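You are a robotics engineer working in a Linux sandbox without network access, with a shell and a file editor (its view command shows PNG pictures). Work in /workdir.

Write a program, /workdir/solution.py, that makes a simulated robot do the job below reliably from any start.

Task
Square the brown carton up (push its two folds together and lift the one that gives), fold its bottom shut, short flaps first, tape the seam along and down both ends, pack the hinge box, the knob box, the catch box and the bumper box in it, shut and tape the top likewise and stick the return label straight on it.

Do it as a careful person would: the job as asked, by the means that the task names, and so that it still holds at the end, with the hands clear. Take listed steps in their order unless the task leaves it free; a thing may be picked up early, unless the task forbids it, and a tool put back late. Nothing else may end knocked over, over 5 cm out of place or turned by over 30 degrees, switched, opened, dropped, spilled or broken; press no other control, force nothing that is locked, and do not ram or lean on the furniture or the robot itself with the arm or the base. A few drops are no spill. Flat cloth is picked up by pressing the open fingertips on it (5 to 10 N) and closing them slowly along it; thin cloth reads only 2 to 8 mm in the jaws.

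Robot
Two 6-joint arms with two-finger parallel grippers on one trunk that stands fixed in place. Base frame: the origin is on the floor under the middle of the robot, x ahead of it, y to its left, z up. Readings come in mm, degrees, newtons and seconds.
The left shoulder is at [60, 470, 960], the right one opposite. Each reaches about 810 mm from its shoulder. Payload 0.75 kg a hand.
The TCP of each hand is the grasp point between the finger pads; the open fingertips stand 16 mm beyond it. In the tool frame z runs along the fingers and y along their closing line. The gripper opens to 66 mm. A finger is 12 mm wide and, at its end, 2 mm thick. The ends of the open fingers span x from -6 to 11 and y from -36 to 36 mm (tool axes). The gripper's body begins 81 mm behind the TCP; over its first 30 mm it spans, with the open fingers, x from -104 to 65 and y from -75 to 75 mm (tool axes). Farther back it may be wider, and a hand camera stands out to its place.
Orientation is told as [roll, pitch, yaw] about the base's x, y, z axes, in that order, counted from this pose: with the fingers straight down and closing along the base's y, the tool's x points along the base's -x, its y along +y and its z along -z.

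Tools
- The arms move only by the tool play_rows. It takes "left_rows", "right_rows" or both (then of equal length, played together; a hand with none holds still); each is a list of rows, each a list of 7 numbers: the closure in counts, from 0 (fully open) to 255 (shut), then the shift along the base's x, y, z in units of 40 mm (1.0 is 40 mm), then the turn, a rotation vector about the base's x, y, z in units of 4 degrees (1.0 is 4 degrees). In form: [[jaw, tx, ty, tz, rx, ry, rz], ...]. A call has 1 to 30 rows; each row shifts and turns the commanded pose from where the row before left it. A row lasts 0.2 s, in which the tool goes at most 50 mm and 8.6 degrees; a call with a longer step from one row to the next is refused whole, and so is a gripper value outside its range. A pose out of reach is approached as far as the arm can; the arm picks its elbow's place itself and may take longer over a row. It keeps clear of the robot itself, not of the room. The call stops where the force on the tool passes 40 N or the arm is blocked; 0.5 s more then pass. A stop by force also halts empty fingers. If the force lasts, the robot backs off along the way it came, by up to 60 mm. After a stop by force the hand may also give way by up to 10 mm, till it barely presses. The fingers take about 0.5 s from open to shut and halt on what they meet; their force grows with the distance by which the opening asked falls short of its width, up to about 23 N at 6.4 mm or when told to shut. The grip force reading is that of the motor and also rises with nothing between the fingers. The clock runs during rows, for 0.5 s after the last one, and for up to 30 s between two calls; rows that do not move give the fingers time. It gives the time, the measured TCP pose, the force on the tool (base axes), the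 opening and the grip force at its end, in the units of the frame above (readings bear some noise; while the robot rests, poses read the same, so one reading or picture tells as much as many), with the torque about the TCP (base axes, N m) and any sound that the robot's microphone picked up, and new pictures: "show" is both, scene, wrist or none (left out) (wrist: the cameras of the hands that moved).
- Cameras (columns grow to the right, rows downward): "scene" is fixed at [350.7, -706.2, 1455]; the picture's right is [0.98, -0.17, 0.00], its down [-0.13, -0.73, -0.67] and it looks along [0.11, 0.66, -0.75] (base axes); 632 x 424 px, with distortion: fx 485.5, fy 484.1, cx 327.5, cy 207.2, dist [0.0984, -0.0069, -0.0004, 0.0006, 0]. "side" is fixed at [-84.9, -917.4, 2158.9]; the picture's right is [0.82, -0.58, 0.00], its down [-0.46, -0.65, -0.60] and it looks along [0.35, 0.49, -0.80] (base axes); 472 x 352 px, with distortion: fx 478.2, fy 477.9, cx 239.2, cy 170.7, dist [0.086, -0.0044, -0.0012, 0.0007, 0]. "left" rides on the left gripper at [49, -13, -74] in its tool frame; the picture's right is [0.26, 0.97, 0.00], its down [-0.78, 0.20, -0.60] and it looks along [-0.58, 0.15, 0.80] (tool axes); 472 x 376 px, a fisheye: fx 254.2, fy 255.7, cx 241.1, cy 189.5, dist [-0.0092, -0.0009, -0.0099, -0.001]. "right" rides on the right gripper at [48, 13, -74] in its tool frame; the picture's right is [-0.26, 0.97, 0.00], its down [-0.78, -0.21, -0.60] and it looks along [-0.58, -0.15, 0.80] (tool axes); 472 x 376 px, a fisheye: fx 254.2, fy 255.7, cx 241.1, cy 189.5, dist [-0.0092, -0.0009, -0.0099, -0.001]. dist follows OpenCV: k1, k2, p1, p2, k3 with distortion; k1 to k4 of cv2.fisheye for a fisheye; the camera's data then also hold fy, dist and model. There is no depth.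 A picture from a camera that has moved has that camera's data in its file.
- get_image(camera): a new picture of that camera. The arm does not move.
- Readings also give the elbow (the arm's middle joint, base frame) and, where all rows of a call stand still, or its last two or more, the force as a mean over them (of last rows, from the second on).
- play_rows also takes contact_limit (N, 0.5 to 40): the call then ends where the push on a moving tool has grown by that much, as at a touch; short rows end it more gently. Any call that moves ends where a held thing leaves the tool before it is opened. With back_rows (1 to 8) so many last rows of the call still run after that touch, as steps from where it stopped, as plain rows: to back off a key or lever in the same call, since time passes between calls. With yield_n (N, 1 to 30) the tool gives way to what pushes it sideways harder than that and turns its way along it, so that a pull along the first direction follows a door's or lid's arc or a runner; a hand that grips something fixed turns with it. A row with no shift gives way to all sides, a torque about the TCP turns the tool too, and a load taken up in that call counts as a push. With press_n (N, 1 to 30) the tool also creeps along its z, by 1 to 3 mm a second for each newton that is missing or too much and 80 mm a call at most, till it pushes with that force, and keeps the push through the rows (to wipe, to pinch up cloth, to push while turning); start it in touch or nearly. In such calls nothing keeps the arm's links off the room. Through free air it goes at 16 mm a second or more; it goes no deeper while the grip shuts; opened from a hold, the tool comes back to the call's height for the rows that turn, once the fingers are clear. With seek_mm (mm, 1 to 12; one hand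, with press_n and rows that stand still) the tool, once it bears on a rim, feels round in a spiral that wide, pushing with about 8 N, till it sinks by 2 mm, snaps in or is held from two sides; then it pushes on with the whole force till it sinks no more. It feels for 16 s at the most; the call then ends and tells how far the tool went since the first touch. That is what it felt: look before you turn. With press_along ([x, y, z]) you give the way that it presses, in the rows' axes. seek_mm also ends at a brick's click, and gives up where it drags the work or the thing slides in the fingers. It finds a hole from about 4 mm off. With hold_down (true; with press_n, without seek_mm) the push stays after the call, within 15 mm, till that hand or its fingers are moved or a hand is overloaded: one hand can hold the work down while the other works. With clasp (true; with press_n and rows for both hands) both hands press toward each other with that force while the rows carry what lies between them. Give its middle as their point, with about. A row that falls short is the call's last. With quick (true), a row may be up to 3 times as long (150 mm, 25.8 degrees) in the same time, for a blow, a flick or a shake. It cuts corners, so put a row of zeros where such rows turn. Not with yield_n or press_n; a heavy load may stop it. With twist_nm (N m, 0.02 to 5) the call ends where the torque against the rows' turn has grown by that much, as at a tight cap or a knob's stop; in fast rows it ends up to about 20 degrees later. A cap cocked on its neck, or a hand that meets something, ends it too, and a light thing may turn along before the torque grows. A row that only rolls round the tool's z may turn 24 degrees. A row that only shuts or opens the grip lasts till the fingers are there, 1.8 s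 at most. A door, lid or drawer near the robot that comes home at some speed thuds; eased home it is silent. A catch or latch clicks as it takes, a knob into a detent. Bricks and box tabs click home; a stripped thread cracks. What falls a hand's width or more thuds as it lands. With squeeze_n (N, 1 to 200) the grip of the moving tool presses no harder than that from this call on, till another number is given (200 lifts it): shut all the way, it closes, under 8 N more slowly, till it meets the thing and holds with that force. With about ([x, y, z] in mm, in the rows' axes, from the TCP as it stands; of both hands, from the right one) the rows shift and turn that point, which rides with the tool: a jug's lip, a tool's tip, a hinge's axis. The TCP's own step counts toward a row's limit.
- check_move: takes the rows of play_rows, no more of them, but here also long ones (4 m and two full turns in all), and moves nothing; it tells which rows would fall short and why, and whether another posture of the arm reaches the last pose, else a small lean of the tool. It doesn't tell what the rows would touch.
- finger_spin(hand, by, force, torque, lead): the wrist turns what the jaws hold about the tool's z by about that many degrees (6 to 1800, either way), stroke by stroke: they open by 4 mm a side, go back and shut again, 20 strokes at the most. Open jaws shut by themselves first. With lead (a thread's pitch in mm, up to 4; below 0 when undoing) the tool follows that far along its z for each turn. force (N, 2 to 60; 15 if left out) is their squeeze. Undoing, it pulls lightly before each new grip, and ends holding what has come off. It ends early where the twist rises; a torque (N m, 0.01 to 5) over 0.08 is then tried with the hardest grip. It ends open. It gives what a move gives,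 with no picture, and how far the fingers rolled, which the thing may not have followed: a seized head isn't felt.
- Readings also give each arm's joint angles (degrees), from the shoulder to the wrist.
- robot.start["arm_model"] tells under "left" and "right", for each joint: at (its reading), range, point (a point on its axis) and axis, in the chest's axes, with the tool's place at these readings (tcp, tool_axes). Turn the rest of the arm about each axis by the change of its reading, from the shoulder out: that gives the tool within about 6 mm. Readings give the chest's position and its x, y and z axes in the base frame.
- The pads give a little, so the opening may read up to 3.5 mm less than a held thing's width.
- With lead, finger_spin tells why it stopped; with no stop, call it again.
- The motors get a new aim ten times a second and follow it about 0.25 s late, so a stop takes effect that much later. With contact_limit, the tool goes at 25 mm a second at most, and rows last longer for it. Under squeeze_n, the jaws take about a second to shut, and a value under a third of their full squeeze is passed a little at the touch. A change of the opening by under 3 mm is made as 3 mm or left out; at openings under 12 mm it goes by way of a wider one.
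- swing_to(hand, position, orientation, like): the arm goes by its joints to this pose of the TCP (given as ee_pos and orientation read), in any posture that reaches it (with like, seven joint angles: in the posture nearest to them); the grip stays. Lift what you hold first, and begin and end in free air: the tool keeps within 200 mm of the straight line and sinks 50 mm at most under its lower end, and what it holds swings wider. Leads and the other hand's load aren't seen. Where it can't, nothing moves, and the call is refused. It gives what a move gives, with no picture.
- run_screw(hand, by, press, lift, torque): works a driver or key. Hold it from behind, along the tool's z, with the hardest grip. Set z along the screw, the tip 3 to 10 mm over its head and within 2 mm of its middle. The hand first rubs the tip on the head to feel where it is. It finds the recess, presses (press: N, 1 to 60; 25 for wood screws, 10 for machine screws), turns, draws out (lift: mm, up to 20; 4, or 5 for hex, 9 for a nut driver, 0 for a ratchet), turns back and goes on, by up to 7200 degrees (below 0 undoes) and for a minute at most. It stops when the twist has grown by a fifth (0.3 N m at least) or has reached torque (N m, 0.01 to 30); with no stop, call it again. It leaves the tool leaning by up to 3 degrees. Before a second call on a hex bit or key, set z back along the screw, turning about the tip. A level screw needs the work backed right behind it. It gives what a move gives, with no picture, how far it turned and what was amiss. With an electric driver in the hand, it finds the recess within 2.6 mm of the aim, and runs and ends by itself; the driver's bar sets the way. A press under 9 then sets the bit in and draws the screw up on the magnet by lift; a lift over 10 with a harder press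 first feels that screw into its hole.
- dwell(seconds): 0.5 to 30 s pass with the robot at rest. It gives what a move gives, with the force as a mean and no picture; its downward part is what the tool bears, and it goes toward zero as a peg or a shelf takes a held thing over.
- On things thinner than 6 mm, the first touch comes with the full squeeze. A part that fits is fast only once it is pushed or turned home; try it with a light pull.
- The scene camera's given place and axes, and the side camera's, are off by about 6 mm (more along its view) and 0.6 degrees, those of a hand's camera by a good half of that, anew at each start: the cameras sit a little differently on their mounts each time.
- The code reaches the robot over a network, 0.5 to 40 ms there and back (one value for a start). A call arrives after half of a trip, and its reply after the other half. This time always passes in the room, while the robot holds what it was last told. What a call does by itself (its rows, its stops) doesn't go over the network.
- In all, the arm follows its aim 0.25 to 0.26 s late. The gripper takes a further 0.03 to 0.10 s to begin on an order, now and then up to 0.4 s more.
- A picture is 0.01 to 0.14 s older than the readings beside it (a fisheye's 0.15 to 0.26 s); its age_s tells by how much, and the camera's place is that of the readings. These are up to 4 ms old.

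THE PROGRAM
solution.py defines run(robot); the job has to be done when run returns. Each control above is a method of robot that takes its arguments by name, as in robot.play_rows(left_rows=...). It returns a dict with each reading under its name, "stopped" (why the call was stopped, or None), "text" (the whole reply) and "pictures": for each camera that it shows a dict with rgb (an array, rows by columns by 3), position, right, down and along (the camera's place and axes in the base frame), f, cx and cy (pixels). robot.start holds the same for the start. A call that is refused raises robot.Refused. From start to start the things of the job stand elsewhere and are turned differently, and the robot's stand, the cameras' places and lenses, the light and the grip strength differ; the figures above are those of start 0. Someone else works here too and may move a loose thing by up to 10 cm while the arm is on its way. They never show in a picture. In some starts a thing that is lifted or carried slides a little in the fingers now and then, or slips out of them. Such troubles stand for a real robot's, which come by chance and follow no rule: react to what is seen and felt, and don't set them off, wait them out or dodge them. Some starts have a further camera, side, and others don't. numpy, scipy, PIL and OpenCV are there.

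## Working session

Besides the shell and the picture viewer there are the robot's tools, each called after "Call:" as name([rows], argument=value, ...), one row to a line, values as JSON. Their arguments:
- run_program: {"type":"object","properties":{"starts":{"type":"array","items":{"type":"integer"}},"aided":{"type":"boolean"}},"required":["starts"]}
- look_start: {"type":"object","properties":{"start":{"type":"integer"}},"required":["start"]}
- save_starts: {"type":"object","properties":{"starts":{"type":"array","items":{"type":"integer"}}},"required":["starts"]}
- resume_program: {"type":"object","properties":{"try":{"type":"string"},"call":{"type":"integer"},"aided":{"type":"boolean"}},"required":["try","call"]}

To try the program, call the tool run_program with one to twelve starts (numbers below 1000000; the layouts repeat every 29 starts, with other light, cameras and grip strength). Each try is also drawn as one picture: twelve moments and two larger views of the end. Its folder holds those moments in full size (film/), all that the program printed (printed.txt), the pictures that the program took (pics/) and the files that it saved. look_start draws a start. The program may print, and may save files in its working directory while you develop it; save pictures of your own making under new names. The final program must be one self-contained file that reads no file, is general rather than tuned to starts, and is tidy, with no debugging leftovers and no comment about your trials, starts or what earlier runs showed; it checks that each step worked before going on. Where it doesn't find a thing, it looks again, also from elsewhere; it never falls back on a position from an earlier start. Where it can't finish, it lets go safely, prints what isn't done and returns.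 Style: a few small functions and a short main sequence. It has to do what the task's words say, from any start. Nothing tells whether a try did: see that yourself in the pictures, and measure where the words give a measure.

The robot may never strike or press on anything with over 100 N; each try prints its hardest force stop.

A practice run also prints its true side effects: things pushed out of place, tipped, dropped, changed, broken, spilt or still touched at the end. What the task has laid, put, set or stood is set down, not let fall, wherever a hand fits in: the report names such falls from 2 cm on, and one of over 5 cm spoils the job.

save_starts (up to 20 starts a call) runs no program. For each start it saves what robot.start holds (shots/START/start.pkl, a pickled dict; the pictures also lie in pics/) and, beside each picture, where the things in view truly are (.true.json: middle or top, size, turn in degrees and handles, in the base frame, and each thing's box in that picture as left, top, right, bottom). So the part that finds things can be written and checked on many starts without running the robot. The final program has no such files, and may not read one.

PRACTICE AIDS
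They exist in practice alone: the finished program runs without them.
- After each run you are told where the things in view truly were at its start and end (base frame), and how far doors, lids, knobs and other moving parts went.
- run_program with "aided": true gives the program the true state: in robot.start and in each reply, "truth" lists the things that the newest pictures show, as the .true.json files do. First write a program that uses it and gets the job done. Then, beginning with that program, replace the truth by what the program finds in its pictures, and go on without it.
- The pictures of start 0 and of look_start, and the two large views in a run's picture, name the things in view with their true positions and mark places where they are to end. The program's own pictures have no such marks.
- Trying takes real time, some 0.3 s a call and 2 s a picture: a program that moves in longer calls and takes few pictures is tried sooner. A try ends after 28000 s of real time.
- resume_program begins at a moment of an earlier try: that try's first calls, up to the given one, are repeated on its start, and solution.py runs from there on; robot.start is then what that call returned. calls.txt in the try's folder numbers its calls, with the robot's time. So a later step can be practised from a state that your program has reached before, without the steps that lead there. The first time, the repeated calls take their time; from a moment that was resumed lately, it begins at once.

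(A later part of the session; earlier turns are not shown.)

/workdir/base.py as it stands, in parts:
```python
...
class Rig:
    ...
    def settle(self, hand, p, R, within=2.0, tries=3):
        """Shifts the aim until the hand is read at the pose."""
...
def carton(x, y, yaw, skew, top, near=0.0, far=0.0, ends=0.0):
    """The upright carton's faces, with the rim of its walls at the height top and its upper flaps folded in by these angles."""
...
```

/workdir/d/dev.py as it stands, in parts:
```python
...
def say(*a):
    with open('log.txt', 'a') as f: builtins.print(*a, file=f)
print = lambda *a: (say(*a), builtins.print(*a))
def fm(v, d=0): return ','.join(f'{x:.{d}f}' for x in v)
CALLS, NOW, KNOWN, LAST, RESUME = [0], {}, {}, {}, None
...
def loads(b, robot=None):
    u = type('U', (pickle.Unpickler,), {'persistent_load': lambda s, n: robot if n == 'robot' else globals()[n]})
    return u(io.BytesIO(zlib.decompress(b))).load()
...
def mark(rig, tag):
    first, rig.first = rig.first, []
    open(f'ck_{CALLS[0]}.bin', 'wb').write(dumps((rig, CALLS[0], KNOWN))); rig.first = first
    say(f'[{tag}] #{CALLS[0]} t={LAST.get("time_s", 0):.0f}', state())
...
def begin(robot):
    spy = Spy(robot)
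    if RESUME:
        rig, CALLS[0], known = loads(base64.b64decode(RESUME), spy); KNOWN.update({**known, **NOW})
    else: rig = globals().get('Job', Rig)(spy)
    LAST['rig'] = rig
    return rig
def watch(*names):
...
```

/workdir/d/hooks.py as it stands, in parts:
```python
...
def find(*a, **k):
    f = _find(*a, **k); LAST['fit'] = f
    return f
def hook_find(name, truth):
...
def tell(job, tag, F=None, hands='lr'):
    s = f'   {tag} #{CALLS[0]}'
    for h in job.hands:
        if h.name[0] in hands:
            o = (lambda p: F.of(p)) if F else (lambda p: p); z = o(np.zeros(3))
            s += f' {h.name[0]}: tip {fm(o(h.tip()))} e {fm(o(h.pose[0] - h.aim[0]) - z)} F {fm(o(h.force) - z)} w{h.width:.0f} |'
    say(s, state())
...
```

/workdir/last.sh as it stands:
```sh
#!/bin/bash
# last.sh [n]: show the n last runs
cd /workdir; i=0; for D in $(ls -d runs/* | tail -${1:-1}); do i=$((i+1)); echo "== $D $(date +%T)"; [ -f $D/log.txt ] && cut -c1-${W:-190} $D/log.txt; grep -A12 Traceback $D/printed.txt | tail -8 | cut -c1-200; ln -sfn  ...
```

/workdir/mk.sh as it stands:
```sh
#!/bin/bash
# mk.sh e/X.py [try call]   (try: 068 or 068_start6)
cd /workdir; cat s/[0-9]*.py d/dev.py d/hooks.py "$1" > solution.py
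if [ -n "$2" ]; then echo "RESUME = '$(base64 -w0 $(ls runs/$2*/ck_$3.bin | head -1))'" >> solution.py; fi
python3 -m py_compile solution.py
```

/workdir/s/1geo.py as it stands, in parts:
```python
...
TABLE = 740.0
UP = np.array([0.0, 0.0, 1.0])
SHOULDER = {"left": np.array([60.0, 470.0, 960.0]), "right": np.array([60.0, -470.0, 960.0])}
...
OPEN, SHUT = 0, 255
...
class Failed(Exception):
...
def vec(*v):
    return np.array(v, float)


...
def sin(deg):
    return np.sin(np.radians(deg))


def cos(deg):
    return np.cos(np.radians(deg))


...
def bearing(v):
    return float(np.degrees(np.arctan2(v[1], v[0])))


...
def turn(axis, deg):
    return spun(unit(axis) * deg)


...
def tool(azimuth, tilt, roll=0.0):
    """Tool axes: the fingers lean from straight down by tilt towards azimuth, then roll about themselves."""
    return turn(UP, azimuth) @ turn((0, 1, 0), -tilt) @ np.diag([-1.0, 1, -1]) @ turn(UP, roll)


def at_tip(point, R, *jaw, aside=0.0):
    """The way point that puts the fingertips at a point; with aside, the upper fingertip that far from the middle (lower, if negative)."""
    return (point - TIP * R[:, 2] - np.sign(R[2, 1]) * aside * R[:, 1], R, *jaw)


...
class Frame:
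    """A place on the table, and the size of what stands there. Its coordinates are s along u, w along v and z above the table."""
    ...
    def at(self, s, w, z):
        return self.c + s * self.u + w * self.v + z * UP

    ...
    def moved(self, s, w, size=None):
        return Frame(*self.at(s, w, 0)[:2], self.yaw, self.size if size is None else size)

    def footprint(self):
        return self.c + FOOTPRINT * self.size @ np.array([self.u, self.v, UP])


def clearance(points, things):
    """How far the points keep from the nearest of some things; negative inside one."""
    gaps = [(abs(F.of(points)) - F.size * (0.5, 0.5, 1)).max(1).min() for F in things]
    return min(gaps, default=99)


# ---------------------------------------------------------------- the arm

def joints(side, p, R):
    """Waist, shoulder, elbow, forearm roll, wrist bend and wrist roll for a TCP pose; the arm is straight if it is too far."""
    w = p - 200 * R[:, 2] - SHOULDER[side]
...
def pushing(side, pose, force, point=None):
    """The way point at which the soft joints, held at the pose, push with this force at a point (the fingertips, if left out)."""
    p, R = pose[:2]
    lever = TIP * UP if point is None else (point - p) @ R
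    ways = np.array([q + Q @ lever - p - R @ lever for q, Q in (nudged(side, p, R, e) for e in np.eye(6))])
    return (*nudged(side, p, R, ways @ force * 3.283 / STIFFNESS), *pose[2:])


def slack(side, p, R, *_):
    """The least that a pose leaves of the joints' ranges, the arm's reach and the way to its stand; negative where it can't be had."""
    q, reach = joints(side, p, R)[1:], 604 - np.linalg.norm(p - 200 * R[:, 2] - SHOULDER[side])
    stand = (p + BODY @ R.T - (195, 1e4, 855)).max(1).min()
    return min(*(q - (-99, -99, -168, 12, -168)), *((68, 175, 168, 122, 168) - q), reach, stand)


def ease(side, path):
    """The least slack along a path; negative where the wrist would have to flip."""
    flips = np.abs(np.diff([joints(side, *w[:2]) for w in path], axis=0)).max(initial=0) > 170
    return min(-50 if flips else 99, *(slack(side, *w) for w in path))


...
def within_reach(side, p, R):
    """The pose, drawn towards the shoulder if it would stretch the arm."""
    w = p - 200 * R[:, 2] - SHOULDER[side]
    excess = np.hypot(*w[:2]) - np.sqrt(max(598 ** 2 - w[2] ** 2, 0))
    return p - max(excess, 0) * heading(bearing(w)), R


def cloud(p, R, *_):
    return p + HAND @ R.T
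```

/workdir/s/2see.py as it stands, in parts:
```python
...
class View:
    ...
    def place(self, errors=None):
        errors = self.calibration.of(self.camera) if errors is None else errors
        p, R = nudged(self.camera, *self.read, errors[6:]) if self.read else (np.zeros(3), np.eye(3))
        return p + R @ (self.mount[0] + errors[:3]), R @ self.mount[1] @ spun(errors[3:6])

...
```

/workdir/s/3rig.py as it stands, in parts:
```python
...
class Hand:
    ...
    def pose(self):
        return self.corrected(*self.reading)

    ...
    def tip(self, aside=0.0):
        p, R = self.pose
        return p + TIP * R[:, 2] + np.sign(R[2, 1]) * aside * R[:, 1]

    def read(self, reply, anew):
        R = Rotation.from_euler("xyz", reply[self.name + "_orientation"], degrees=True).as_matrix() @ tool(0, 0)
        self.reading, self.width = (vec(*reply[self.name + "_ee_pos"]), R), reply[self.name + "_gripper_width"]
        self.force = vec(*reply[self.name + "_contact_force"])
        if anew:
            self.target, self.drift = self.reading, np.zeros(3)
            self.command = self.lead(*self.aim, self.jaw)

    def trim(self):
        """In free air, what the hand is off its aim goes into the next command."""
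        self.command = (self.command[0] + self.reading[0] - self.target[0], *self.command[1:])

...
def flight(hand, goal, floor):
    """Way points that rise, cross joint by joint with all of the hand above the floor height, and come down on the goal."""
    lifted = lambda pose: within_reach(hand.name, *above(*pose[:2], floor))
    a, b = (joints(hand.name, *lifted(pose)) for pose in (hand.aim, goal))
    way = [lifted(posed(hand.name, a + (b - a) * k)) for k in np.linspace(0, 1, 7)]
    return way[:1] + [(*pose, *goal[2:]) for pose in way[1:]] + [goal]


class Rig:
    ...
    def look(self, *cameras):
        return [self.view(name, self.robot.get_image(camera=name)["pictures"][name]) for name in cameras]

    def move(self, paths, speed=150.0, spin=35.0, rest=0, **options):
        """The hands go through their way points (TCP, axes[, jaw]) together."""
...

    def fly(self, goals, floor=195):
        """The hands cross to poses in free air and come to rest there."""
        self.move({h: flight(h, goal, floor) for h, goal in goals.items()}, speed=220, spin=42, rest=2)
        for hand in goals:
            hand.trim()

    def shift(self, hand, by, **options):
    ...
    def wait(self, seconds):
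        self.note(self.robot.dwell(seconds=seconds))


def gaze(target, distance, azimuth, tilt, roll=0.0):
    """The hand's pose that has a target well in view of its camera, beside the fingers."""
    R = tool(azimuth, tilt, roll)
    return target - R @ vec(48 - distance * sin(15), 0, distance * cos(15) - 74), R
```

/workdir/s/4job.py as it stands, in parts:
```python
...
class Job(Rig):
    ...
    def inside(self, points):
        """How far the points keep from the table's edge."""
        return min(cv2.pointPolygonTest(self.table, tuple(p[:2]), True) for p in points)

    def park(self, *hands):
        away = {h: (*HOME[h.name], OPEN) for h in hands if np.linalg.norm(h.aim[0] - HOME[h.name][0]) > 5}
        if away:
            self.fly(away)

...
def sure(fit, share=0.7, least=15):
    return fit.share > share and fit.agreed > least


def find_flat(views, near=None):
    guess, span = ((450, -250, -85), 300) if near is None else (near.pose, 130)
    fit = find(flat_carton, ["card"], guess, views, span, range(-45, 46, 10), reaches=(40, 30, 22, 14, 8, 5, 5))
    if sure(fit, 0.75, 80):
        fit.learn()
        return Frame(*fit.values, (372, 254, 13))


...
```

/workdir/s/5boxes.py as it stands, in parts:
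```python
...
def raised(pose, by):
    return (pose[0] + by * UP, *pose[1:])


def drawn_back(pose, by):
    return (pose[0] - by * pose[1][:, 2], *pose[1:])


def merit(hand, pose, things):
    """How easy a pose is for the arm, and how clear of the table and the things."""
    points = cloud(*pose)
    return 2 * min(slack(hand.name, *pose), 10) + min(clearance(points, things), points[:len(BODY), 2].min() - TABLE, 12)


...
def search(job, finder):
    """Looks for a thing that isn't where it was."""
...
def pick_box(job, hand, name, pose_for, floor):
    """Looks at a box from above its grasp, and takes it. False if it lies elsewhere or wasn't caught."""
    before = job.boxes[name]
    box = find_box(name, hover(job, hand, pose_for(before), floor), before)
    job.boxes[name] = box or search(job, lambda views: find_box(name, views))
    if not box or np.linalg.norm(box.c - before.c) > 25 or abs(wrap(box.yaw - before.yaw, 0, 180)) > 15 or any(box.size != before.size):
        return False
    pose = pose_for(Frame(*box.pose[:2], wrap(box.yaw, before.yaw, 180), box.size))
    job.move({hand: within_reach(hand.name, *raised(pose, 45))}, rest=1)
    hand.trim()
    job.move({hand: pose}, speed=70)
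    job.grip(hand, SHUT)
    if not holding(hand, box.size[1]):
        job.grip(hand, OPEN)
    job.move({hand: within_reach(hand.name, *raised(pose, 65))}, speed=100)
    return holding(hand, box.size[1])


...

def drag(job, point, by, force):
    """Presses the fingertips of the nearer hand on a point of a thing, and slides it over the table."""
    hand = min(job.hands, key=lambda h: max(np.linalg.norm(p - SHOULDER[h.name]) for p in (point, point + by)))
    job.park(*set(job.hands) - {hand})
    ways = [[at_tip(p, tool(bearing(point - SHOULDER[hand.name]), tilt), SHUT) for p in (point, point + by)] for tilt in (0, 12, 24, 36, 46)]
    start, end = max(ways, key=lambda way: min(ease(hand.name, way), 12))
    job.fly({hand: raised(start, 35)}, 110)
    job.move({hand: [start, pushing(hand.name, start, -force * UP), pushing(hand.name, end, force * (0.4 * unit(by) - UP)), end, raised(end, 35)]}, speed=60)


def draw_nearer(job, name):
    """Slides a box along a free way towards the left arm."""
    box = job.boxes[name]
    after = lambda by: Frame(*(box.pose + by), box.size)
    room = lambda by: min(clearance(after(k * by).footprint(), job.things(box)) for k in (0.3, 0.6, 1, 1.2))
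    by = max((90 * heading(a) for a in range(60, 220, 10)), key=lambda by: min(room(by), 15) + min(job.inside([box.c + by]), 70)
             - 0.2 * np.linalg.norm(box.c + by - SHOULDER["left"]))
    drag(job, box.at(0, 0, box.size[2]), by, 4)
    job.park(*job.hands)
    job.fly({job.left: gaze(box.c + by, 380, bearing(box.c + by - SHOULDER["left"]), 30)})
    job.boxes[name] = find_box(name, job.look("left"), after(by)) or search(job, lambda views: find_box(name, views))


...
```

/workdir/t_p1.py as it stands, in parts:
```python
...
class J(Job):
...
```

View /workdir/v/a.png

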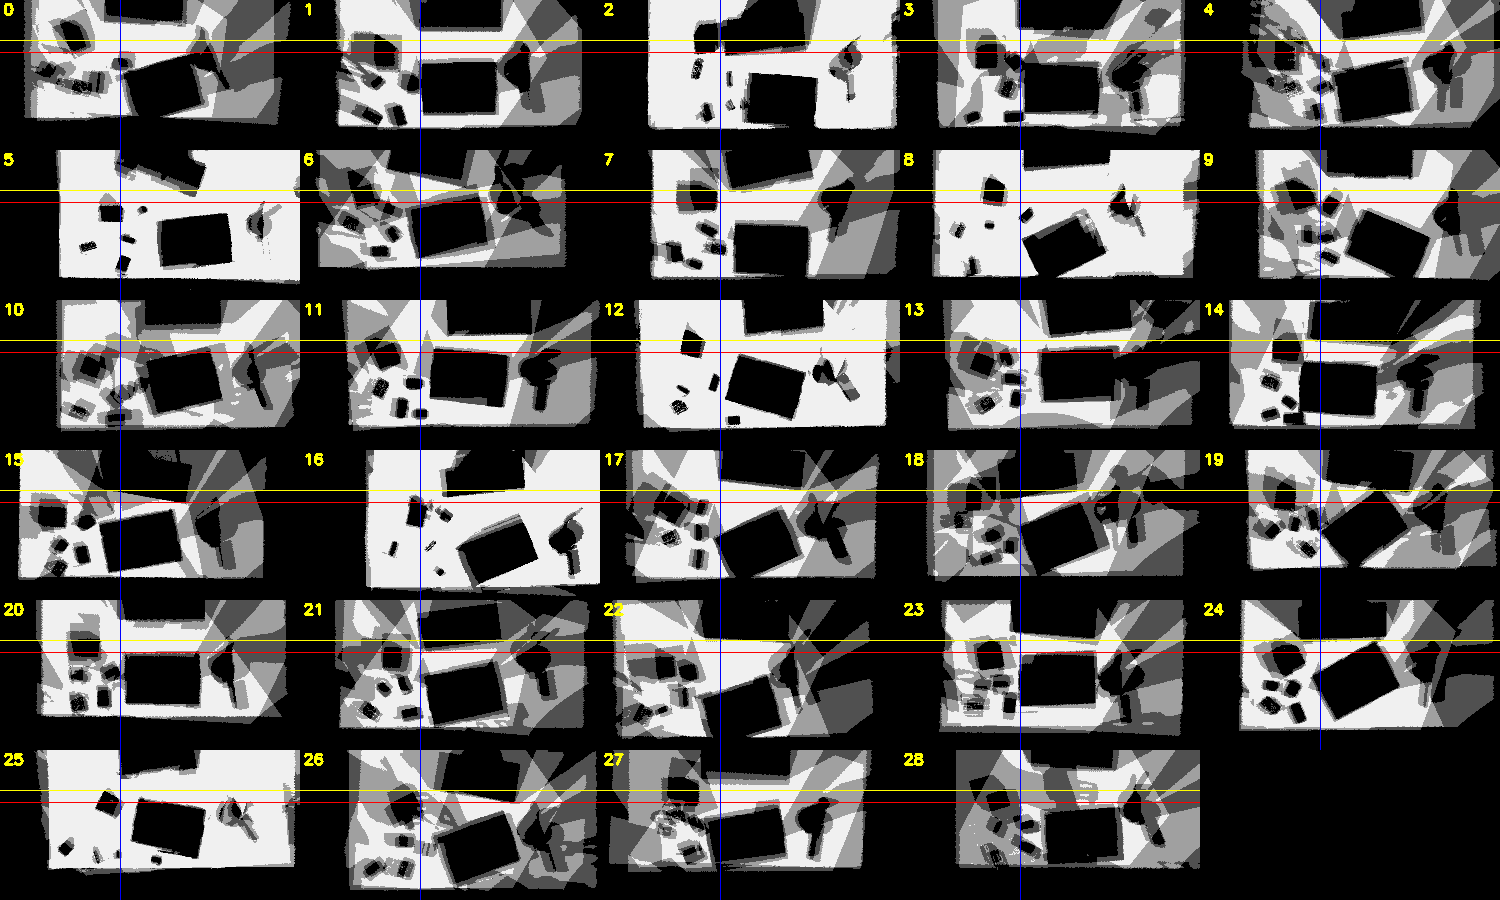

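```bash
cd /workdir; python3 - <<'E'
import re
p='s/5boxes.py'; s=open(p).read()
a=s.index('def drag('); b=s.index('def draw_nearer')
s=s[:a]+'''def pressing(hand, track):
    """The hand's easiest way along a track for its shut fingertips."""
    ways = [[at_tip(p, tool(bearing(p - SHOULDER[hand.name]), tilt), SHUT) for p in track] for tilt in (0, 12, 24, 36, 44)]
    return max(ways, key=lambda way: min(ease(hand.name, way), 12))


def drag(job, tracks):
    """Presses one hand or both on a thing, and slides it over the table along their tracks."""
    ways = {h: pressing(h, track) for h, track in tracks.items()}
    job.park(*set(job.hands) - set(ways))
    job.fly({h: raised(way[0], 35) for h, way in ways.items()}, 110)
    job.move({h: raised(way[0], 1) for h, way in ways.items()}, speed=80)
    job.move(ways, speed=60, rest=2, press_n=6, press_along=[0, 0, -1])
    job.settle({h: raised(way[-1], 45) for h, way in ways.items()})


'''+s[b:]
s=s.replace("""    drag(job, box.at(0, 0, box.size[2]), by, 4)
""","""    track = box.at(0, 0, box.size[2]) + np.outer((0, 1), by)
    drag(job, {max(job.hands, key=lambda h: ease(h.name, pressing(h, track))): track})
""")
s=s.replace("""    job.move({hand: within_reach(hand.name, *raised(pose, 45))}, rest=1)
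    hand.trim()
""","""    job.settle({hand: within_reach(hand.name, *raised(pose, 45))})
""")
open(p,'w').write(s)
p='s/3rig.py'; s=open(p).read()
s=s.replace('''    def fly(self, goals, floor=195):
        """The hands cross to poses in free air and come to rest there."""
        self.move({h: flight(h, goal, floor) for h, goal in goals.items()}, speed=220, spin=42, rest=2)
        for hand in goals:
            hand.trim()
''','''    def settle(self, paths, speed=150.0, spin=35.0):
        """A move that comes to rest in free air."""
        self.move(paths, speed, spin, rest=2)
        for hand in paths:
            hand.trim()

    def fly(self, goals, floor=195):
        self.settle({h: flight(h, goal, floor) for h, goal in goals.items()}, 220, 42)
''')
open(p,'w').write(s)
p='s/1geo.py'; s=open(p).read()
s=s.replace('''    def footprint(self):''','''    def towards(self, other, share):
        return Frame(*(self.pose + share * (other.pose - self.pose)), self.size)

    def footprint(self):''')
s=s.replace('''

# ---------------------------------------------------------------- the arm
''','''

def gap(F, things):
    return min(clearance(F.footprint(), things), *(clearance(thing.footprint(), [F]) for thing in things))


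# ---------------------------------------------------------------- the arm
''')
open(p,'w').write(s)
E
cat > s/6carton.py <<'E'


# ---------------------------------------------------------------- squaring the carton

def wedging(F, lean, w=-137, z=0):
    """The shut left fingers at the flat carton's near edge, where the lower layer stands out a little."""
    return at_tip(F.at(-60, w, z), tool(F.yaw + 90, 43, 90) @ turn((0, 1, 0), -lean), SHUT)


def lifting(F, twist, tilt, roll):
    """The right hand's lower finger beside the right fold, against it, on the arc that this fold makes, and away again."""
    arc = [(33 + 142 * cos(a), 2 + 142 * sin(a)) for a in (0, 12, 25, 40, 55, 70, 85, 100, 115, 125, 135)]
    return [at_tip(F.at(s, -62, z), tool(F.yaw + 180 - twist, tilt, roll), OPEN, aside=-33) for s, z in [(201, 0), *arc, (15, 168), (115, 180)]]


def plan_square(job, F):
    """The merit of squaring the carton at this place, and the best lean of the left hand and way of the right."""
    things = job.things(job.carton)
    left = max((merit(job.left, wedging(F, lean, -125, 0), things) - 0.1 * abs(lean - 15), lean) for lean in (10, 20, 30))
    ways = [(lifting(F, twist, tilt, roll), 0.1 * abs(twist - 20) + 0.2 * abs(tilt - 40)) for twist in (20, 40, 0) for tilt in (40, 32) for roll in (90, -90)]
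    right = max(((min(merit(job.right, way[0], things), 12 + 2 * ease("right", way[:12:5])) - cost, way) for way, cost in ways), key=lambda w: w[0])
    room = gap(F.moved(-25, 5, F.size + (50, 10, 0)), things)
    firm = job.inside([F.at(-60, -137, 0), F.at(201, -62, 0)])
    behind = max(632, job.table[..., 0].min() + 385) - F.footprint()[:, 0].max()
    return min(left[0], right[0], 15 + room, 10 + firm, 25 + behind), left[1], right[1]


def turning(A, B):
    return [[A.towards(B, k).at(s, 0, 10) for k in np.linspace(0, 1, 4)] for s in (-150, 150)]


def plan_slide(job, goal):
    """The merit of the best place to which the right hand slides the flat carton before both turn it to the goal, and that place."""
    F, things = job.carton, job.things(job.carton)

    def worth(via):
        room = min(gap(a.towards(b, k), things) for a, b in ((F, via), (via, goal)) for k in (0.3, 0.5, 0.7, 0.9))
        return min(room, 15) + 3 * min(ease("left", pressing(job.left, turning(via, goal)[0][:1])), 4) - 5 * (via is not F)
    vias = [Frame(*goal.at(s, w, 0)[:2], F.yaw, F.size) for s in (-50, -25, 0, 25) for w in (-50, -25, 0)]
    return max(((worth(via), via) for via in [F] + vias), key=lambda plan: plan[0])


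def see_flat(job, near):
    job.fly({job.right: (*gaze(near.c, 360, bearing(near.c - SHOULDER["right"]), 10), OPEN)})
    job.carton = find_flat(job.look("right", *job.fixed), near) or search(job, find_flat)


def bring_round(job):
    """Slides and turns the flat carton to where both hands can work on it."""
    places = [Frame(x, y, yaw, job.carton.size) for x in range(430, 500, 15) for y in range(-300, -50, 25) for yaw in (-102, -110, -118)]
    best, goal = max(((min(plan_square(job, F)[0], 25) - 0.01 * np.linalg.norm(F.pose - (450, -170, -105)), F) for F in places), key=lambda p: p[0])
    for tries in range(7):
        F = job.carton
        if plan_square(job, F)[0] > best - 6 - 2 * tries:
            return
        via = plan_slide(job, goal)[1]
        if np.linalg.norm(via.c - F.c) > 15:
            drag(job, {job.right: [F.at(0, 0, 11), via.at(0, 0, 11)]})
        else:
            via = goal
            drag(job, dict(zip(job.hands, turning(F, goal))))
            job.park(job.left)
        see_flat(job, via)
    raise Failed("the flat carton could not be brought within reach")
E
cat > t_p3.py <<'E'
from t_p1 import *
JS=loads(open('v/jobs.bin','rb').read()); ims=[]
for s in range(29):
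    j=J(); j.__dict__.update(JS[s]); t=time.time(); m0=plan_square(j,j.carton)[0]
    C=[Frame(x, y, yaw, j.carton.size) for x in range(430, 500, 15) for y in range(-300, -50, 25) for yaw in (-102, -110, -118)]
    F=max(C,key=lambda F:min(plan_square(j,F)[0],25)-0.01*np.linalg.norm(F.pose-(450,-170,-105))); m,l,r=plan_square(j,F); th=j.things(j.carton); l0=l; l=wedging(F,l)
    w,via=plan_slide(j,F); room = min(gap(a.towards(b, k), th) for a, b in ((j.carton, via), (via, F)) for k in (0.3, 0.5, 0.7, 0.9))
    print(s,'%.0fs'%(time.time()-t),j.carton.pose.round(),'%.0f'%m0,F.pose.round(),'%.0f'%m,'L%d %d %d'%(l0,slack('left',*l),clearance(cloud(*l),th)),'R %d %d'%(ease('right',r),clearance(cloud(*r[0]),th)),'via',via.pose[:2].round(),'%.0f %.0f'%(w,room))
E
python3 t_p3.py
```

```text
0 4s [ 447. -214.  -74.] -73 [ 460. -150. -110.] 25 L10 10 149 R 13 46 via [430. -86.] 22 27
1 4s [ 450. -210.  -90.] -21 [ 475. -175. -102.] 22 L10 4 138 R 9 27 via [ 450. -210.] 27 40
2 3s [ 396. -295.  -95.] -97 [ 460. -200. -110.] 22 L10 10 203 R 5 67 via [ 396. -295.] 27 45
3 3s [ 450. -210.  -90.] -21 [ 475. -175. -102.] 19 L10 4 144 R 9 29 via [ 450. -210.] 27 43
4 3s [ 434. -275.  -81.] -72 [ 475. -175. -102.] 22 L10 4 144 R 9 70 via [ 434. -275.] 27 56
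5 3s [ 443. -361.  -83.] -215 [ 430. -250. -118.] 17 L10 -2 133 R 4 126 via [ 420. -216.] 22 20
6 4s [ 507. -151.  -80.] 6 [ 460. -175. -110.] 25 L10 10 106 R 13 62 via [ 507. -151.] 24 12
7 4s [ 395. -258.  -93.] -108 [ 460. -200. -110.] 22 L10 10 144 R 5 56 via [ 395. -258.] 27 38
8 3s [ 406. -219.  -65.] -138 [ 460. -175. -110.] 25 L10 10 118 R 13 56 via [ 406. -219.] 27 47
9 3s [ 416. -340. -114.] -20 [ 445. -200. -110.] 18 L10 0 183 R 12 129 via [ 415. -136.] 22 26
10 3s [ 488. -318.  -77.] -204 [ 475. -175. -102.] 19 L10 4 143 R 9 140 via [ 431. -140.] 22 23
11 3s [ 502. -251.  -96.] -7 [ 475. -175. -102.] 22 L10 4 193 R 9 29 via [ 436. -116.] 22 28
12 3s [ 460. -223. -108.] 18 [ 475. -175. -102.] 19 L10 4 107 R 9 46 via [ 460. -223.] 23 11
13 3s [ 520. -295.  -89.] -81 [ 475. -175. -102.] 19 L10 4 144 R 9 19 via [ 436. -116.] 22 43
14 3s [452. -82. -95.] -10 [ 460. -100. -110.] 22 L10 9 91 R 7 10 via [452. -82.] 27 30
15 3s [ 441. -106.  -80.] -40 [ 475. -150. -102.] 22 L10 4 95 R 8 6 via [ 441. -106.] 27 32
16 4s [ 391. -384.  -68.] -398 [ 430. -275. -118.] 13 L10 -2 116 R 4 118 via [ 386. -252.] 22 20
17 3s [ 412. -184.  -67.] -118 [ 475. -150. -102.] 19 L10 4 170 R 8 29 via [ 412. -184.] 27 22
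18 3s [ 445. -190.  -70.] -65 [ 475. -175. -102.] 19 L10 4 214 R 5 5 via [ 436. -116.] 22 24
19 3s [ 499. -230.  -54.] -260 [ 460. -175. -110.] 25 L10 10 177 R 13 72 via [ 499. -230.] 27 60
20 3s [ 500. -210.  -90.] 3 [ 460. -175. -110.] 25 L10 10 112 R 13 46 via [ 500. -210.] 27 47
21 3s [ 431. -225.  -78.] -67 [ 475. -175. -102.] 19 L10 4 156 R 9 48 via [ 431. -225.] 27 67
22 3s [ 340. -113.  -74.] -202 [ 445.  -75. -110.] 2 L10 0 30 R 9 9 via [ 340. -113.] 11 -1
23 3s [ 494. -185.  -88.] 2 [ 445. -150. -110.] 18 L10 0 115 R 11 10 via [ 494. -185.] 23 11
24 3s [ 497. -178.  -62.] -76 [ 475. -175. -102.] 19 L10 4 166 R 9 13 via [ 497. -178.] 27 24
25 3s [ 515. -246. -103.] -15 [ 460. -200. -102.] 2 L20 0 148 R 11 23 via [ 470. -151.] -6 -13
26 3s [ 408. -300.  -70.] -209 [ 445. -200. -110.] 18 L10 0 125 R 12 58 via [ 408. -300.] 27 34
27 3s [ 468. -125.  -80.] -17 [ 460. -150. -110.] 25 L10 10 156 R 13 12 via [ 468. -125.] 27 36
28 3s [ 471. -313.  -86.] -109 [ 460. -200. -110.] 25 L10 10 112 R 5 94 via [ 422. -159.] 22 21
```

```bash
cd /workdir; cat >> s/6carton.py <<'E'


def touch(job, poses):
    """How much higher than reckoned each hand meets the table at its pose."""
    job.settle({h: raised(pose, 7) for h, pose in poses.items()}, 80)
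    job.move({h: h.aim for h in poses}, rest=9, press_n=3, press_along=[0, 0, -1])
    heights = {h: h.pose[0][2] - pose[0][2] for h, pose in poses.items()}
    job.settle({h: raised(pose, heights[h] + 12) for h, pose in poses.items()}, 80)
    return heights


def find_lying(views, near, angle=90, bottom=-127):
    """The carton on its front wall, and the angle of its short walls."""
    fit = find(lying_carton, ["card"], (*near.pose, angle, bottom), views, 110, range(-30, 31, 10), (8, 0))
    if sure(fit, 0.6, 40):
        return Frame(*fit.values[:3], (227, 254, 157)), fit.values[3]
    return None, None


def square(job):
    """The left hand holds the lower layer down, while the right pushes the other fold towards it and lifts that till the creases have set."""
    left, right = job.hands
    _, lean, way = plan_square(job, job.carton)
    job.fly({left: raised(wedging(job.carton, lean), 130), right: raised(way[0], 130)}, 110)
    before, F = job.carton, find_flat(job.look("left", "right"), job.carton)
    if not F or np.linalg.norm(F.pose - before.pose) > 15:
        raise Failed("the flat carton has moved")
    job.carton, (_, lean, way) = F, plan_square(job, F)
    heights = touch(job, {left: wedging(F, lean), right: way[0]})
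    way, edge = [raised(pose, heights[right]) for pose in way], lambda w, z: wedging(F, lean, w, heights[left] + z)
    job.move({left: edge(-137, 6), right: raised(way[0], 4)}, speed=40, rest=1)
    tell(job, 'lev', F); say('   heights', fm(heights.values(), 1))
    job.move({left: edge(-114, 6)}, speed=40, rest=1)
    tell(job, 'in', F, 'l')
    job.move({left: pushing("left", edge(-114, 3.5), 2 * F.v - 10 * UP)}, speed=20, rest=2)
    tell(job, 'pressed %.1f' % (left.tip()[2] - TABLE - heights[left]), F, 'l')
    if not 1.2 < left.tip()[2] - TABLE - heights[left] < 6.5:
        raise Failed("the left fingers missed the carton's lower layer")
    job.move({right: [raised(way[0], 1), *way[1:4]]}, speed=45, rest=1)
    tell(job, '25', F)
    job.carton = F.moved(-75, 10)
    angle = find_lying(job.look("left", "right", *job.fixed), job.carton, 24)[1]
    job.move({right: way[4:12]}, speed=100)
    job.wait(12)
    tell(job, '135', F)
    job.move({right: way[12:]})
    job.move({left: [edge(-118, 12), edge(-150, 30), edge(-160, 120)]})
    tell(job, 'off', F)


def swinging(A, B, twist, dip, length):
    """The right hand takes the lying carton by its upper near flap, lets it hang, and stands it at B; it then is that long under the fingers."""
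    def at(share, w, z, down, jaw=SHUT):
        F = A.towards(B, share)
        return F.at(5, w, z), turn(F.u, -down) @ tool(F.yaw + 90 + twist, 90, -90), jaw
    hang, before = np.hypot(length, 150), at(0, -112, 160, dip, OPEN)
    return [drawn_back(before, 55), before, at(0, -110, 180, dip), at(0, -98, 210, dip + 5), at(0, -75, min(250, hang + 10), dip + 18),
            at(0.15, -45, hang + 14, 60), at(0.55, -20, hang + 24, 68), at(1, -8, hang + 24, 76), at(1, -8, hang - 2, 76),
            at(1, 28, (hang + length) / 2 + 2, 76), at(1, 66, length - 2, 76)]


def plan_stand(A, B, length):
    ways = [(swinging(A, B, twist, dip, length), 0.2 * abs(dip - 25) + 0.1 * abs(twist - 10)) for twist in range(-20, 31, 10) for dip in (20, 30, 40)]
    return max(ways, key=lambda way: min(ease("right", way[0]), 15) - way[1])[0]
E
cat > t_p6.py <<'E'
from vis import *
for P in ((460,-175,-110),(475,-175,-102),(430,-275,-118),(460,-100,-110),(445,-75,-110)):
    A=Frame(*P).moved(-75,10)
    for B in (Frame(410,-100,-45),Frame(400,-150,-45)):
        print(P,B.pose,[[int(ease('right',swinging(A,B,t,d,238))) for t in range(-20,31,10)] for d in (20,30,40)], joints('right',*plan_stand(A,B,238)[1][:2]).round())
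E
python3 t_p6.py
cat >> d/hooks.py <<'E'
def _lying(*a):
    t = KNOWN['brown carton']; return vec(*t['centre'][:2], t['yaw'])
hook_find('find_lying', _lying)
watch('bring_round', 'square', 'stand_up')
E
cat > e/a5.py <<'E'
def run(robot):
    job = begin(robot); bring_round(job); square(job)
    job.fly({job.left: gaze(job.carton.at(0, 0, 80), 380, -40, 40), job.right: gaze(job.carton.at(0, 0, 80), 380, 50, 40)})
    find_lying(job.look('left', 'right'), job.carton); mark(job, 'end')
E
./mk.sh e/a5.py 069_start16 74
```

```text
(460, -175, -110) [ 410. -100.  -45.] [[9, 20, 26, 25, 21, 22], [13, 24, 30, 31, 29, 21], [9, 26, 31, 31, 29, 21]] [ 72.  36.  96. -81.  70.  42.]
(460, -175, -110) [ 400. -150.  -45.] [[9, 20, 26, 25, 21, 22], [13, 24, 30, 35, 36, 21], [9, 26, 33, 38, 34, 21]] [ 72.  36.  96. -81.  70.  42.]
(475, -175, -102) [ 410. -100.  -45.] [[19, 26, 27, 25, 24, 14], [23, 30, 31, 31, 27, 12], [22, 30, 31, 31, 25, 12]] [ 70.  31. 105. -89.  63.  47.]
(475, -175, -102) [ 400. -150.  -45.] [[19, 26, 27, 25, 24, 14], [23, 30, 35, 40, 27, 12], [22, 32, 38, 37, 25, 12]] [ 70.  31. 105. -89.  63.  47.]
(430, -275, -118) [ 410. -100.  -45.] [[16, 26, 26, 21, 17, 16], [20, 30, 31, 31, 29, 22], [22, 30, 31, 31, 29, 20]] [ 70.  28. 112. -79.  73.  52.]
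(430, -275, -118) [ 400. -150.  -45.] [[16, 26, 26, 21, 17, 16], [20, 30, 40, 40, 34, 21], [22, 34, 41, 40, 34, 20]] [ 70.  28. 112. -79.  73.  52.]
(460, -100, -110) [ 410. -100.  -45.] [[-42, -8, 13, 20, 21, 22], [-44, -13, 16, 23, 29, 27], [-52, -22, 9, 26, 29, 27]] [ 74.  48.  73. -76.  75.  31.]
(460, -100, -110) [ 400. -150.  -45.] [[-42, -7, 13, 20, 21, 22], [-44, -13, 16, 23, 29, 28], [-52, -22, 9, 26, 32, 28]] [ 74.  48.  73. -76.  75.  31.]
(445, -75, -110) [ 410. -100.  -45.] [[-64, -23, 6, 16, 18, 16], [-63, -29, 3, 19, 25, 27], [-67, -37, -5, 22, 28, 27]] [ 76.  52.  65. -74.  78.  27.]
(445, -75, -110) [ 400. -150.  -45.] [[-64, -23, 6, 16, 18, 16], [-63, -29, 3, 19, 25, 30], [-67, -37, -5, 22, 28, 30]] [ 76.  52.  65. -74.  78.  27.]
```

Call:
resume_program(try="069_start16", call=74, aided=true)

```text
start 16: the program crashed; ended at 187 s after 12 calls; force stops 0; side effects: return carton back is still touched; return carton left is still touched; picture: runs/076_start16/film.png
truly, at the start (base frame, mm): brown carton middle [363.0, -314.0, 742.0], turned -68.0 degrees; hinge box middle [572.0, -130.0, 755.0], turned 54.0 degrees; brown carton inside top [322.0, -331.0, 818.0], turned -68.0 degrees; knob box middle [420.0, -51.0, 760.0], turned 133.0 degrees; catch box middle [406.0, 128.0, 754.0], turned -17.0 degrees; bumper box middle [292.0, -99.0, 752.0], turned 52.0 degrees; return label middle [530.0, 22.0, 815.0], turned -102.0 degrees; brown carton left wall middle [350.0, -282.0, 748.0], turned to 2.0 degrees (shut 90.0, open 0.0); brown carton left bottom flap middle [271.0, -314.0, 748.0], turned to 0.0 degrees (shut 90.0, open 0.0); brown carton front bottom flap middle [281.0, -348.0, 742.0], turned to 0.0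 degrees (shut 90.0, open 0.0); brown carton back wall middle [420.0, -453.0, 751.0], turned to 178.0 degrees (shut 90.0, open 0.0); brown carton left top flap middle [428.0, -249.0, 748.0], turned to 0.0 degrees (shut 90.0, open 0.0); brown carton front top flap middle [445.0, -280.0, 742.0], turned to 0.0 degrees (shut 90.0, open 0.0); brown carton back bottom flap middle [338.0, -487.0, 751.0], turned to 0.0 degrees (shut 90.0, open 0.0); brown carton back top flap middle [503.0, -419.0, 751.0], turned to 0.0 degrees (shut 90.0, open 0.0); brown carton right wall middle [434.0, -486.0, 744.0], turned to 2.0 degrees (shut 90.0, open 0.0)
truly, at the end (base frame, mm): brown carton middle [453.0, -203.0, 744.0], turned -109.0 degrees; hinge box middle [557.0, 192.0, 755.0], turned 90.0 degrees; brown carton inside top [410.0, -190.0, 821.0], turned -109.0 degrees; knob box middle [377.0, 191.0, 760.0], turned 90.0 degrees; catch box middle [287.0, 197.0, 754.0], turned 89.0 degrees; bumper box middle [468.0, 209.0, 752.0], turned -90.0 degrees; return label middle [530.0, 22.0, 815.0], turned -102.0 degrees; brown carton right wall middle [394.0, -378.0, 743.0], turned to 2.0 degrees (shut 90.0, open 0.0); brown carton left wall middle [464.0, -170.0, 751.0], turned to 2.0 degrees (shut 90.0, open 0.0); brown carton back wall middle [405.0, -345.0, 750.0], turned to 178.0 degrees (shut 90.0, open 0.0); brown carton right top flap middle [475.0, -405.0, 743.0], turned to 0.0 degrees (shut 90.0, open 0.0); brown carton left bottom flap middle [384.0, -143.0, 751.0], turned to 0.0 degrees (shut 90.0, open 0.0); brown carton right bottom flap middle [314.0, -351.0, 743.0], turned to 0.0 degrees (shut 90.0, open 0.0); brown carton left top flap middle [545.0, -197.0, 751.0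], turned to 0.0 degrees (shut 90.0, open 0.0); brown carton back top flap middle [490.0, -373.0, 750.0], turned to 0.0 degrees (shut 90.0, open 0.0); brown carton back bottom flap middle [321.0, -317.0, 750.0], turned to 0.0 degrees (shut 90.0, open 0.0)
truly, parts that move: brown carton left wall turns from 90 (shut) to 0 (open) degrees: 2 at the start, 2 to 2 on the way, 2 at the end; brown carton left bottom flap turns from 90 (shut) to 0 (open) degrees: 0 at the start, 0 to 0 on the way, 0 at the end; brown carton front bottom flap turns from 90 (shut) to 0 (open) degrees: 0 at the start, 0 to 0.1 on the way, 0.1 at the end; brown carton back wall turns from 90 (shut) to 0 (open) degrees: 178 at the start, 178 to 178 on the way, 178 at the end; brown carton left top flap turns from 90 (shut) to 0 (open) degrees: 0 at the start, 0 to 0 on the way, 0 at the end; brown carton front top flap turns from 90 (shut) to 0 (open) degrees: 0 at the start, 0 to 0.1 on the way, 0.1 at the end; brown carton back bottom flap turns from 90 (shut) to 0 (open) degrees: 0 at the start, 0 to 0 on the way, 0 at the end; brown carton back top flap turns from 90 (shut) to 0 (open) degrees: 0 at the start, 0 to 0 on the way, 0 at the end
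Traceback (most recent call last):
  File "solution.py", line 1039, in run
    job = begin(robot); bring_round(job); square(job)
                        ~~~~~~~~~~~^^^^^
  File "solution.py", line 985, in w
    try: return f(rig, *a, **k)
                ~^^^^^^^^^^^^^^
  File "solution.py", line 848, in bring_round
    drag(job, dict(zip(job.hands, turning(F, goal))))
    ~~~~^^^^^^^^^^^^^^^^^^^^^^^^^^^^^^^^^^^^^^^^^^^^^
  File "solution.py", line 763, in drag
    job.move(ways, speed=60, rest=2, press_n=6, press_along=[0, 0, -1])
    ~~~~~~~~^^^^^^^^^^^^^^^^^^^^^^^^^^^^^^^^^^^^^^^^^^^^^^^^^^^^^^^^^^^
  File "solution.py", line 521, in move
    raise Failed(f"a move was stopped: {stop}")
<run_path>.Failed: a move was stopped: out of reach
```

```bash
cd /workdir; ./last.sh
```

```text
== runs/076_start16 23:23:52
  #83_1 flat  426,-246,-56 err 7,4,0 0.97/705 
  #86 drag:6 {'left hand out of reach, approached as far as the arm can': 'row 15 (row 15: joint 2 at its end (1 is at the shoulder); short by 8.0 mm and 0.0 degrees)'}
  REACH ['drag:6', 'bring_round:13'] [54.4, 69.5, 0.0, 39.3, 2.7, 25.5, -2.1] [9.9, 21.0, 0.0, 126.3, 0.7, 31.1, -1.4]
  FAILED bring_round a move was stopped: out of reach
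[bring_round] #86 t=188  lw=2 carton:453,-203,744 y-109 t1 inside:410,-190,821 y-109
  File "solution.py", line 1039, in run
    job = begin(robot); bring_round(job); square(job)
                        ~~~~~~~~~~~^^^^^
  File "solution.py", line 985, in w
    try: return f(rig, *a, **k)
                ~^^^^^^^^^^^^^^
  File "solution.py", line 848, in bring_round
    drag(job, dict(zip(job.hands, turning(F, goal))))
```

```bash
cd /workdir; python3 - <<'E'
p='s/6carton.py'; s=open(p).read()
s=s.replace("[A.towards(B, k).at(s, 0, 10) for k in np.linspace(0, 1, 4)] for s in (-150, 150)]","[A.towards(B, k).at(s, w, 10) for k in np.linspace(0, 1, 4)] for s, w in ((-155, -45), (140, 0))]")
open(p,'w').write(s)
E
./mk.sh e/a5.py 069_start16 74
```

```text
(no output)
```

Call:
resume_program(try="069_start16", call=74, aided=true)

```text
start 16: the program ran to its end; ended at 244 s after 39 calls; force stops 0; side effects: none; picture: runs/077_start16/film.png
truly, at the start (base frame, mm): brown carton middle [363.0, -314.0, 742.0], turned -68.0 degrees; hinge box middle [572.0, -130.0, 755.0], turned 54.0 degrees; brown carton inside top [322.0, -331.0, 818.0], turned -68.0 degrees; knob box middle [420.0, -51.0, 760.0], turned 133.0 degrees; catch box middle [406.0, 128.0, 754.0], turned -17.0 degrees; bumper box middle [292.0, -99.0, 752.0], turned 52.0 degrees; return label middle [530.0, 22.0, 815.0], turned -102.0 degrees; brown carton left wall middle [350.0, -282.0, 748.0], turned to 2.0 degrees (shut 90.0, open 0.0); brown carton left bottom flap middle [271.0, -314.0, 748.0], turned to 0.0 degrees (shut 90.0, open 0.0); brown carton front bottom flap middle [281.0, -348.0, 742.0], turned to 0.0 degrees (shut 90.0, open 0.0); brown carton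 back wall middle [420.0, -453.0, 751.0], turned to 178.0 degrees (shut 90.0, open 0.0); brown carton left top flap middle [428.0, -249.0, 748.0], turned to 0.0 degrees (shut 90.0, open 0.0); brown carton front top flap middle [445.0, -280.0, 742.0], turned to 0.0 degrees (shut 90.0, open 0.0); brown carton back bottom flap middle [338.0, -487.0, 751.0], turned to 0.0 degrees (shut 90.0, open 0.0); brown carton back top flap middle [503.0, -419.0, 751.0], turned to 0.0 degrees (shut 90.0, open 0.0); brown carton right wall middle [434.0, -486.0, 744.0], turned to 2.0 degrees (shut 90.0, open 0.0)
truly, at the end (base frame, mm): brown carton middle [471.0, -218.0, 742.0], turned -120.0 degrees; hinge box middle [557.0, 192.0, 755.0], turned 90.0 degrees; brown carton inside top [433.0, -195.0, 819.0], turned -120.0 degrees; knob box middle [377.0, 191.0, 760.0], turned 90.0 degrees; catch box middle [287.0, 197.0, 754.0], turned 89.0 degrees; bumper box middle [468.0, 209.0, 752.0], turned -90.0 degrees; return label middle [530.0, 22.0, 815.0], turned -102.0 degrees; brown carton back bottom flap middle [397.0, -169.0, 896.0], turned to -1.1 degrees (shut 90.0, open 0.0); brown carton right bottom flap middle [343.0, -269.0, 819.0], turned to 1.5 degrees (shut 90.0, open 0.0); brown carton right wall middle [416.0, -312.0, 819.0], turned to 91.7 degrees (shut 90.0, open 0.0); brown carton left bottom flap middle [455.0, -77.0, 819.0], turned to 0.9 degrees (shut 90.0, open 0.0); brown carton back wall middle [474.0, -214.0, 895.0], turned to 88.3 degrees (shut 90.0, open 0.0); brown carton right top flap middle [490.0, -355.0, 818.0], turned to -0.0 degrees (shut 90.0, open 0.0); brown carton back top flap middle [550.0, -258.0, 895.0], turned to 0.0 degrees (shut 90.0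, open 0.0); brown carton front bottom flap middle [394.0, -173.0, 742.0], turned to -0.1 degrees (shut 90.0, open 0.0); brown carton left wall middle [528.0, -119.0, 819.0], turned to 91.7 degrees (shut 90.0, open 0.0)
truly, parts that move: brown carton left wall turns from 90 (shut) to 0 (open) degrees: 2 at the start, 2 to 134.9 on the way, 91.7 at the end; brown carton left bottom flap turns from 90 (shut) to 0 (open) degrees: 0 at the start, 0 to 12.1 on the way, 0.9 at the end; brown carton front bottom flap turns from 90 (shut) to 0 (open) degrees: 0 at the start, -4.6 to 0.2 on the way, -0.1 at the end; brown carton back wall turns from 90 (shut) to 0 (open) degrees: 178 at the start, 45.1 to 178 on the way, 88.3 at the end; brown carton left top flap turns from 90 (shut) to 0 (open) degrees: 0 at the start, 0 to 0 on the way, 0 at the end; brown carton front top flap turns from 90 (shut) to 0 (open) degrees: 0 at the start, 0 to 0.9 on the way, 0.9 at the end; brown carton back bottom flap turns from 90 (shut) to 0 (open) degrees: 0 at the start, -7.1 to 0 on the way, -1.1 at the end; brown carton back top flap turns from 90 (shut) to 0 (open) degrees: 0 at the start, 0 to 0 on the way, 0 at the end
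```

```bash
cd /workdir; ./last.sh
```

```text
== runs/077_start16 23:28:16
  #83_1 flat  426,-246,-56 err 7,4,-0 0.97/708 
  #92_2 flat  433,-274,-115 err 6,4,0 0.96/691 
[bring_round] #92 t=198  lw=2 inside:419,-192,818 y-116
  #95_3 flat  433,-274,-115 err 6,4,0 0.93/305 
   lev #99 l: tip -61,-137,5 e -1,0,-3 F -3,-3,1 w0 | r: tip 175,-61,26 e -1,1,1 F 0,0,2 w66 |  lw=2 inside:419,-192,818 y-116
   heights 2.8,0.1
   in #100 l: tip -61,-113,11 e -1,1,2 F -5,-5,3 w0 |  lw=2 inside:432,-195,818 y-120
   pressed 2.6 #101 l: tip -63,-113,5 e 13,4,26 F -0,-1,14 w0 |  lw=2 inside:432,-195,818 y-120
   25 #102 l: tip -64,-113,5 e 12,4,26 F 0,-2,15 w0 | r: tip 138,-66,82 e 2,-4,-2 F 1,-1,-6 w66 |  lw=26 inside:432,-194,819 y-119
  #106_4 lying  477,-212,-118 err 5,4,1 0.77/131 27,-127
   135 #108 l: tip -63,-113,6 e 13,4,26 F 2,1,12 w0 | r: tip -91,-62,126 e 1,-0,2 F 8,-0,4 w66 |  Kbf=-7 fbf=-5 lbf=12 lw=135 rbf=9 carton:471,-218,744 y-120 t2 inside:434,-197,822 y-120
   off #110 l: tip -61,-159,123 e -1,1,0 F 6,5,-4 w0 | r: tip 90,-69,201 e -0,-7,-1 F -1,4,-0 w66 |  lw=92 carton:471,-218,742 y-120 inside:433,-195,819 y-120
[square] #110 t=240  lw=92 carton:471,-218,742 y-120 inside:433,-195,819 y-120
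  #113_5 lying  482,-213,-119 err 11,5,1 0.91/99 91,-127
[end] #113 t=244  lw=92 carton:471,-218,742 y-120 inside:433,-195,819 y-120
```

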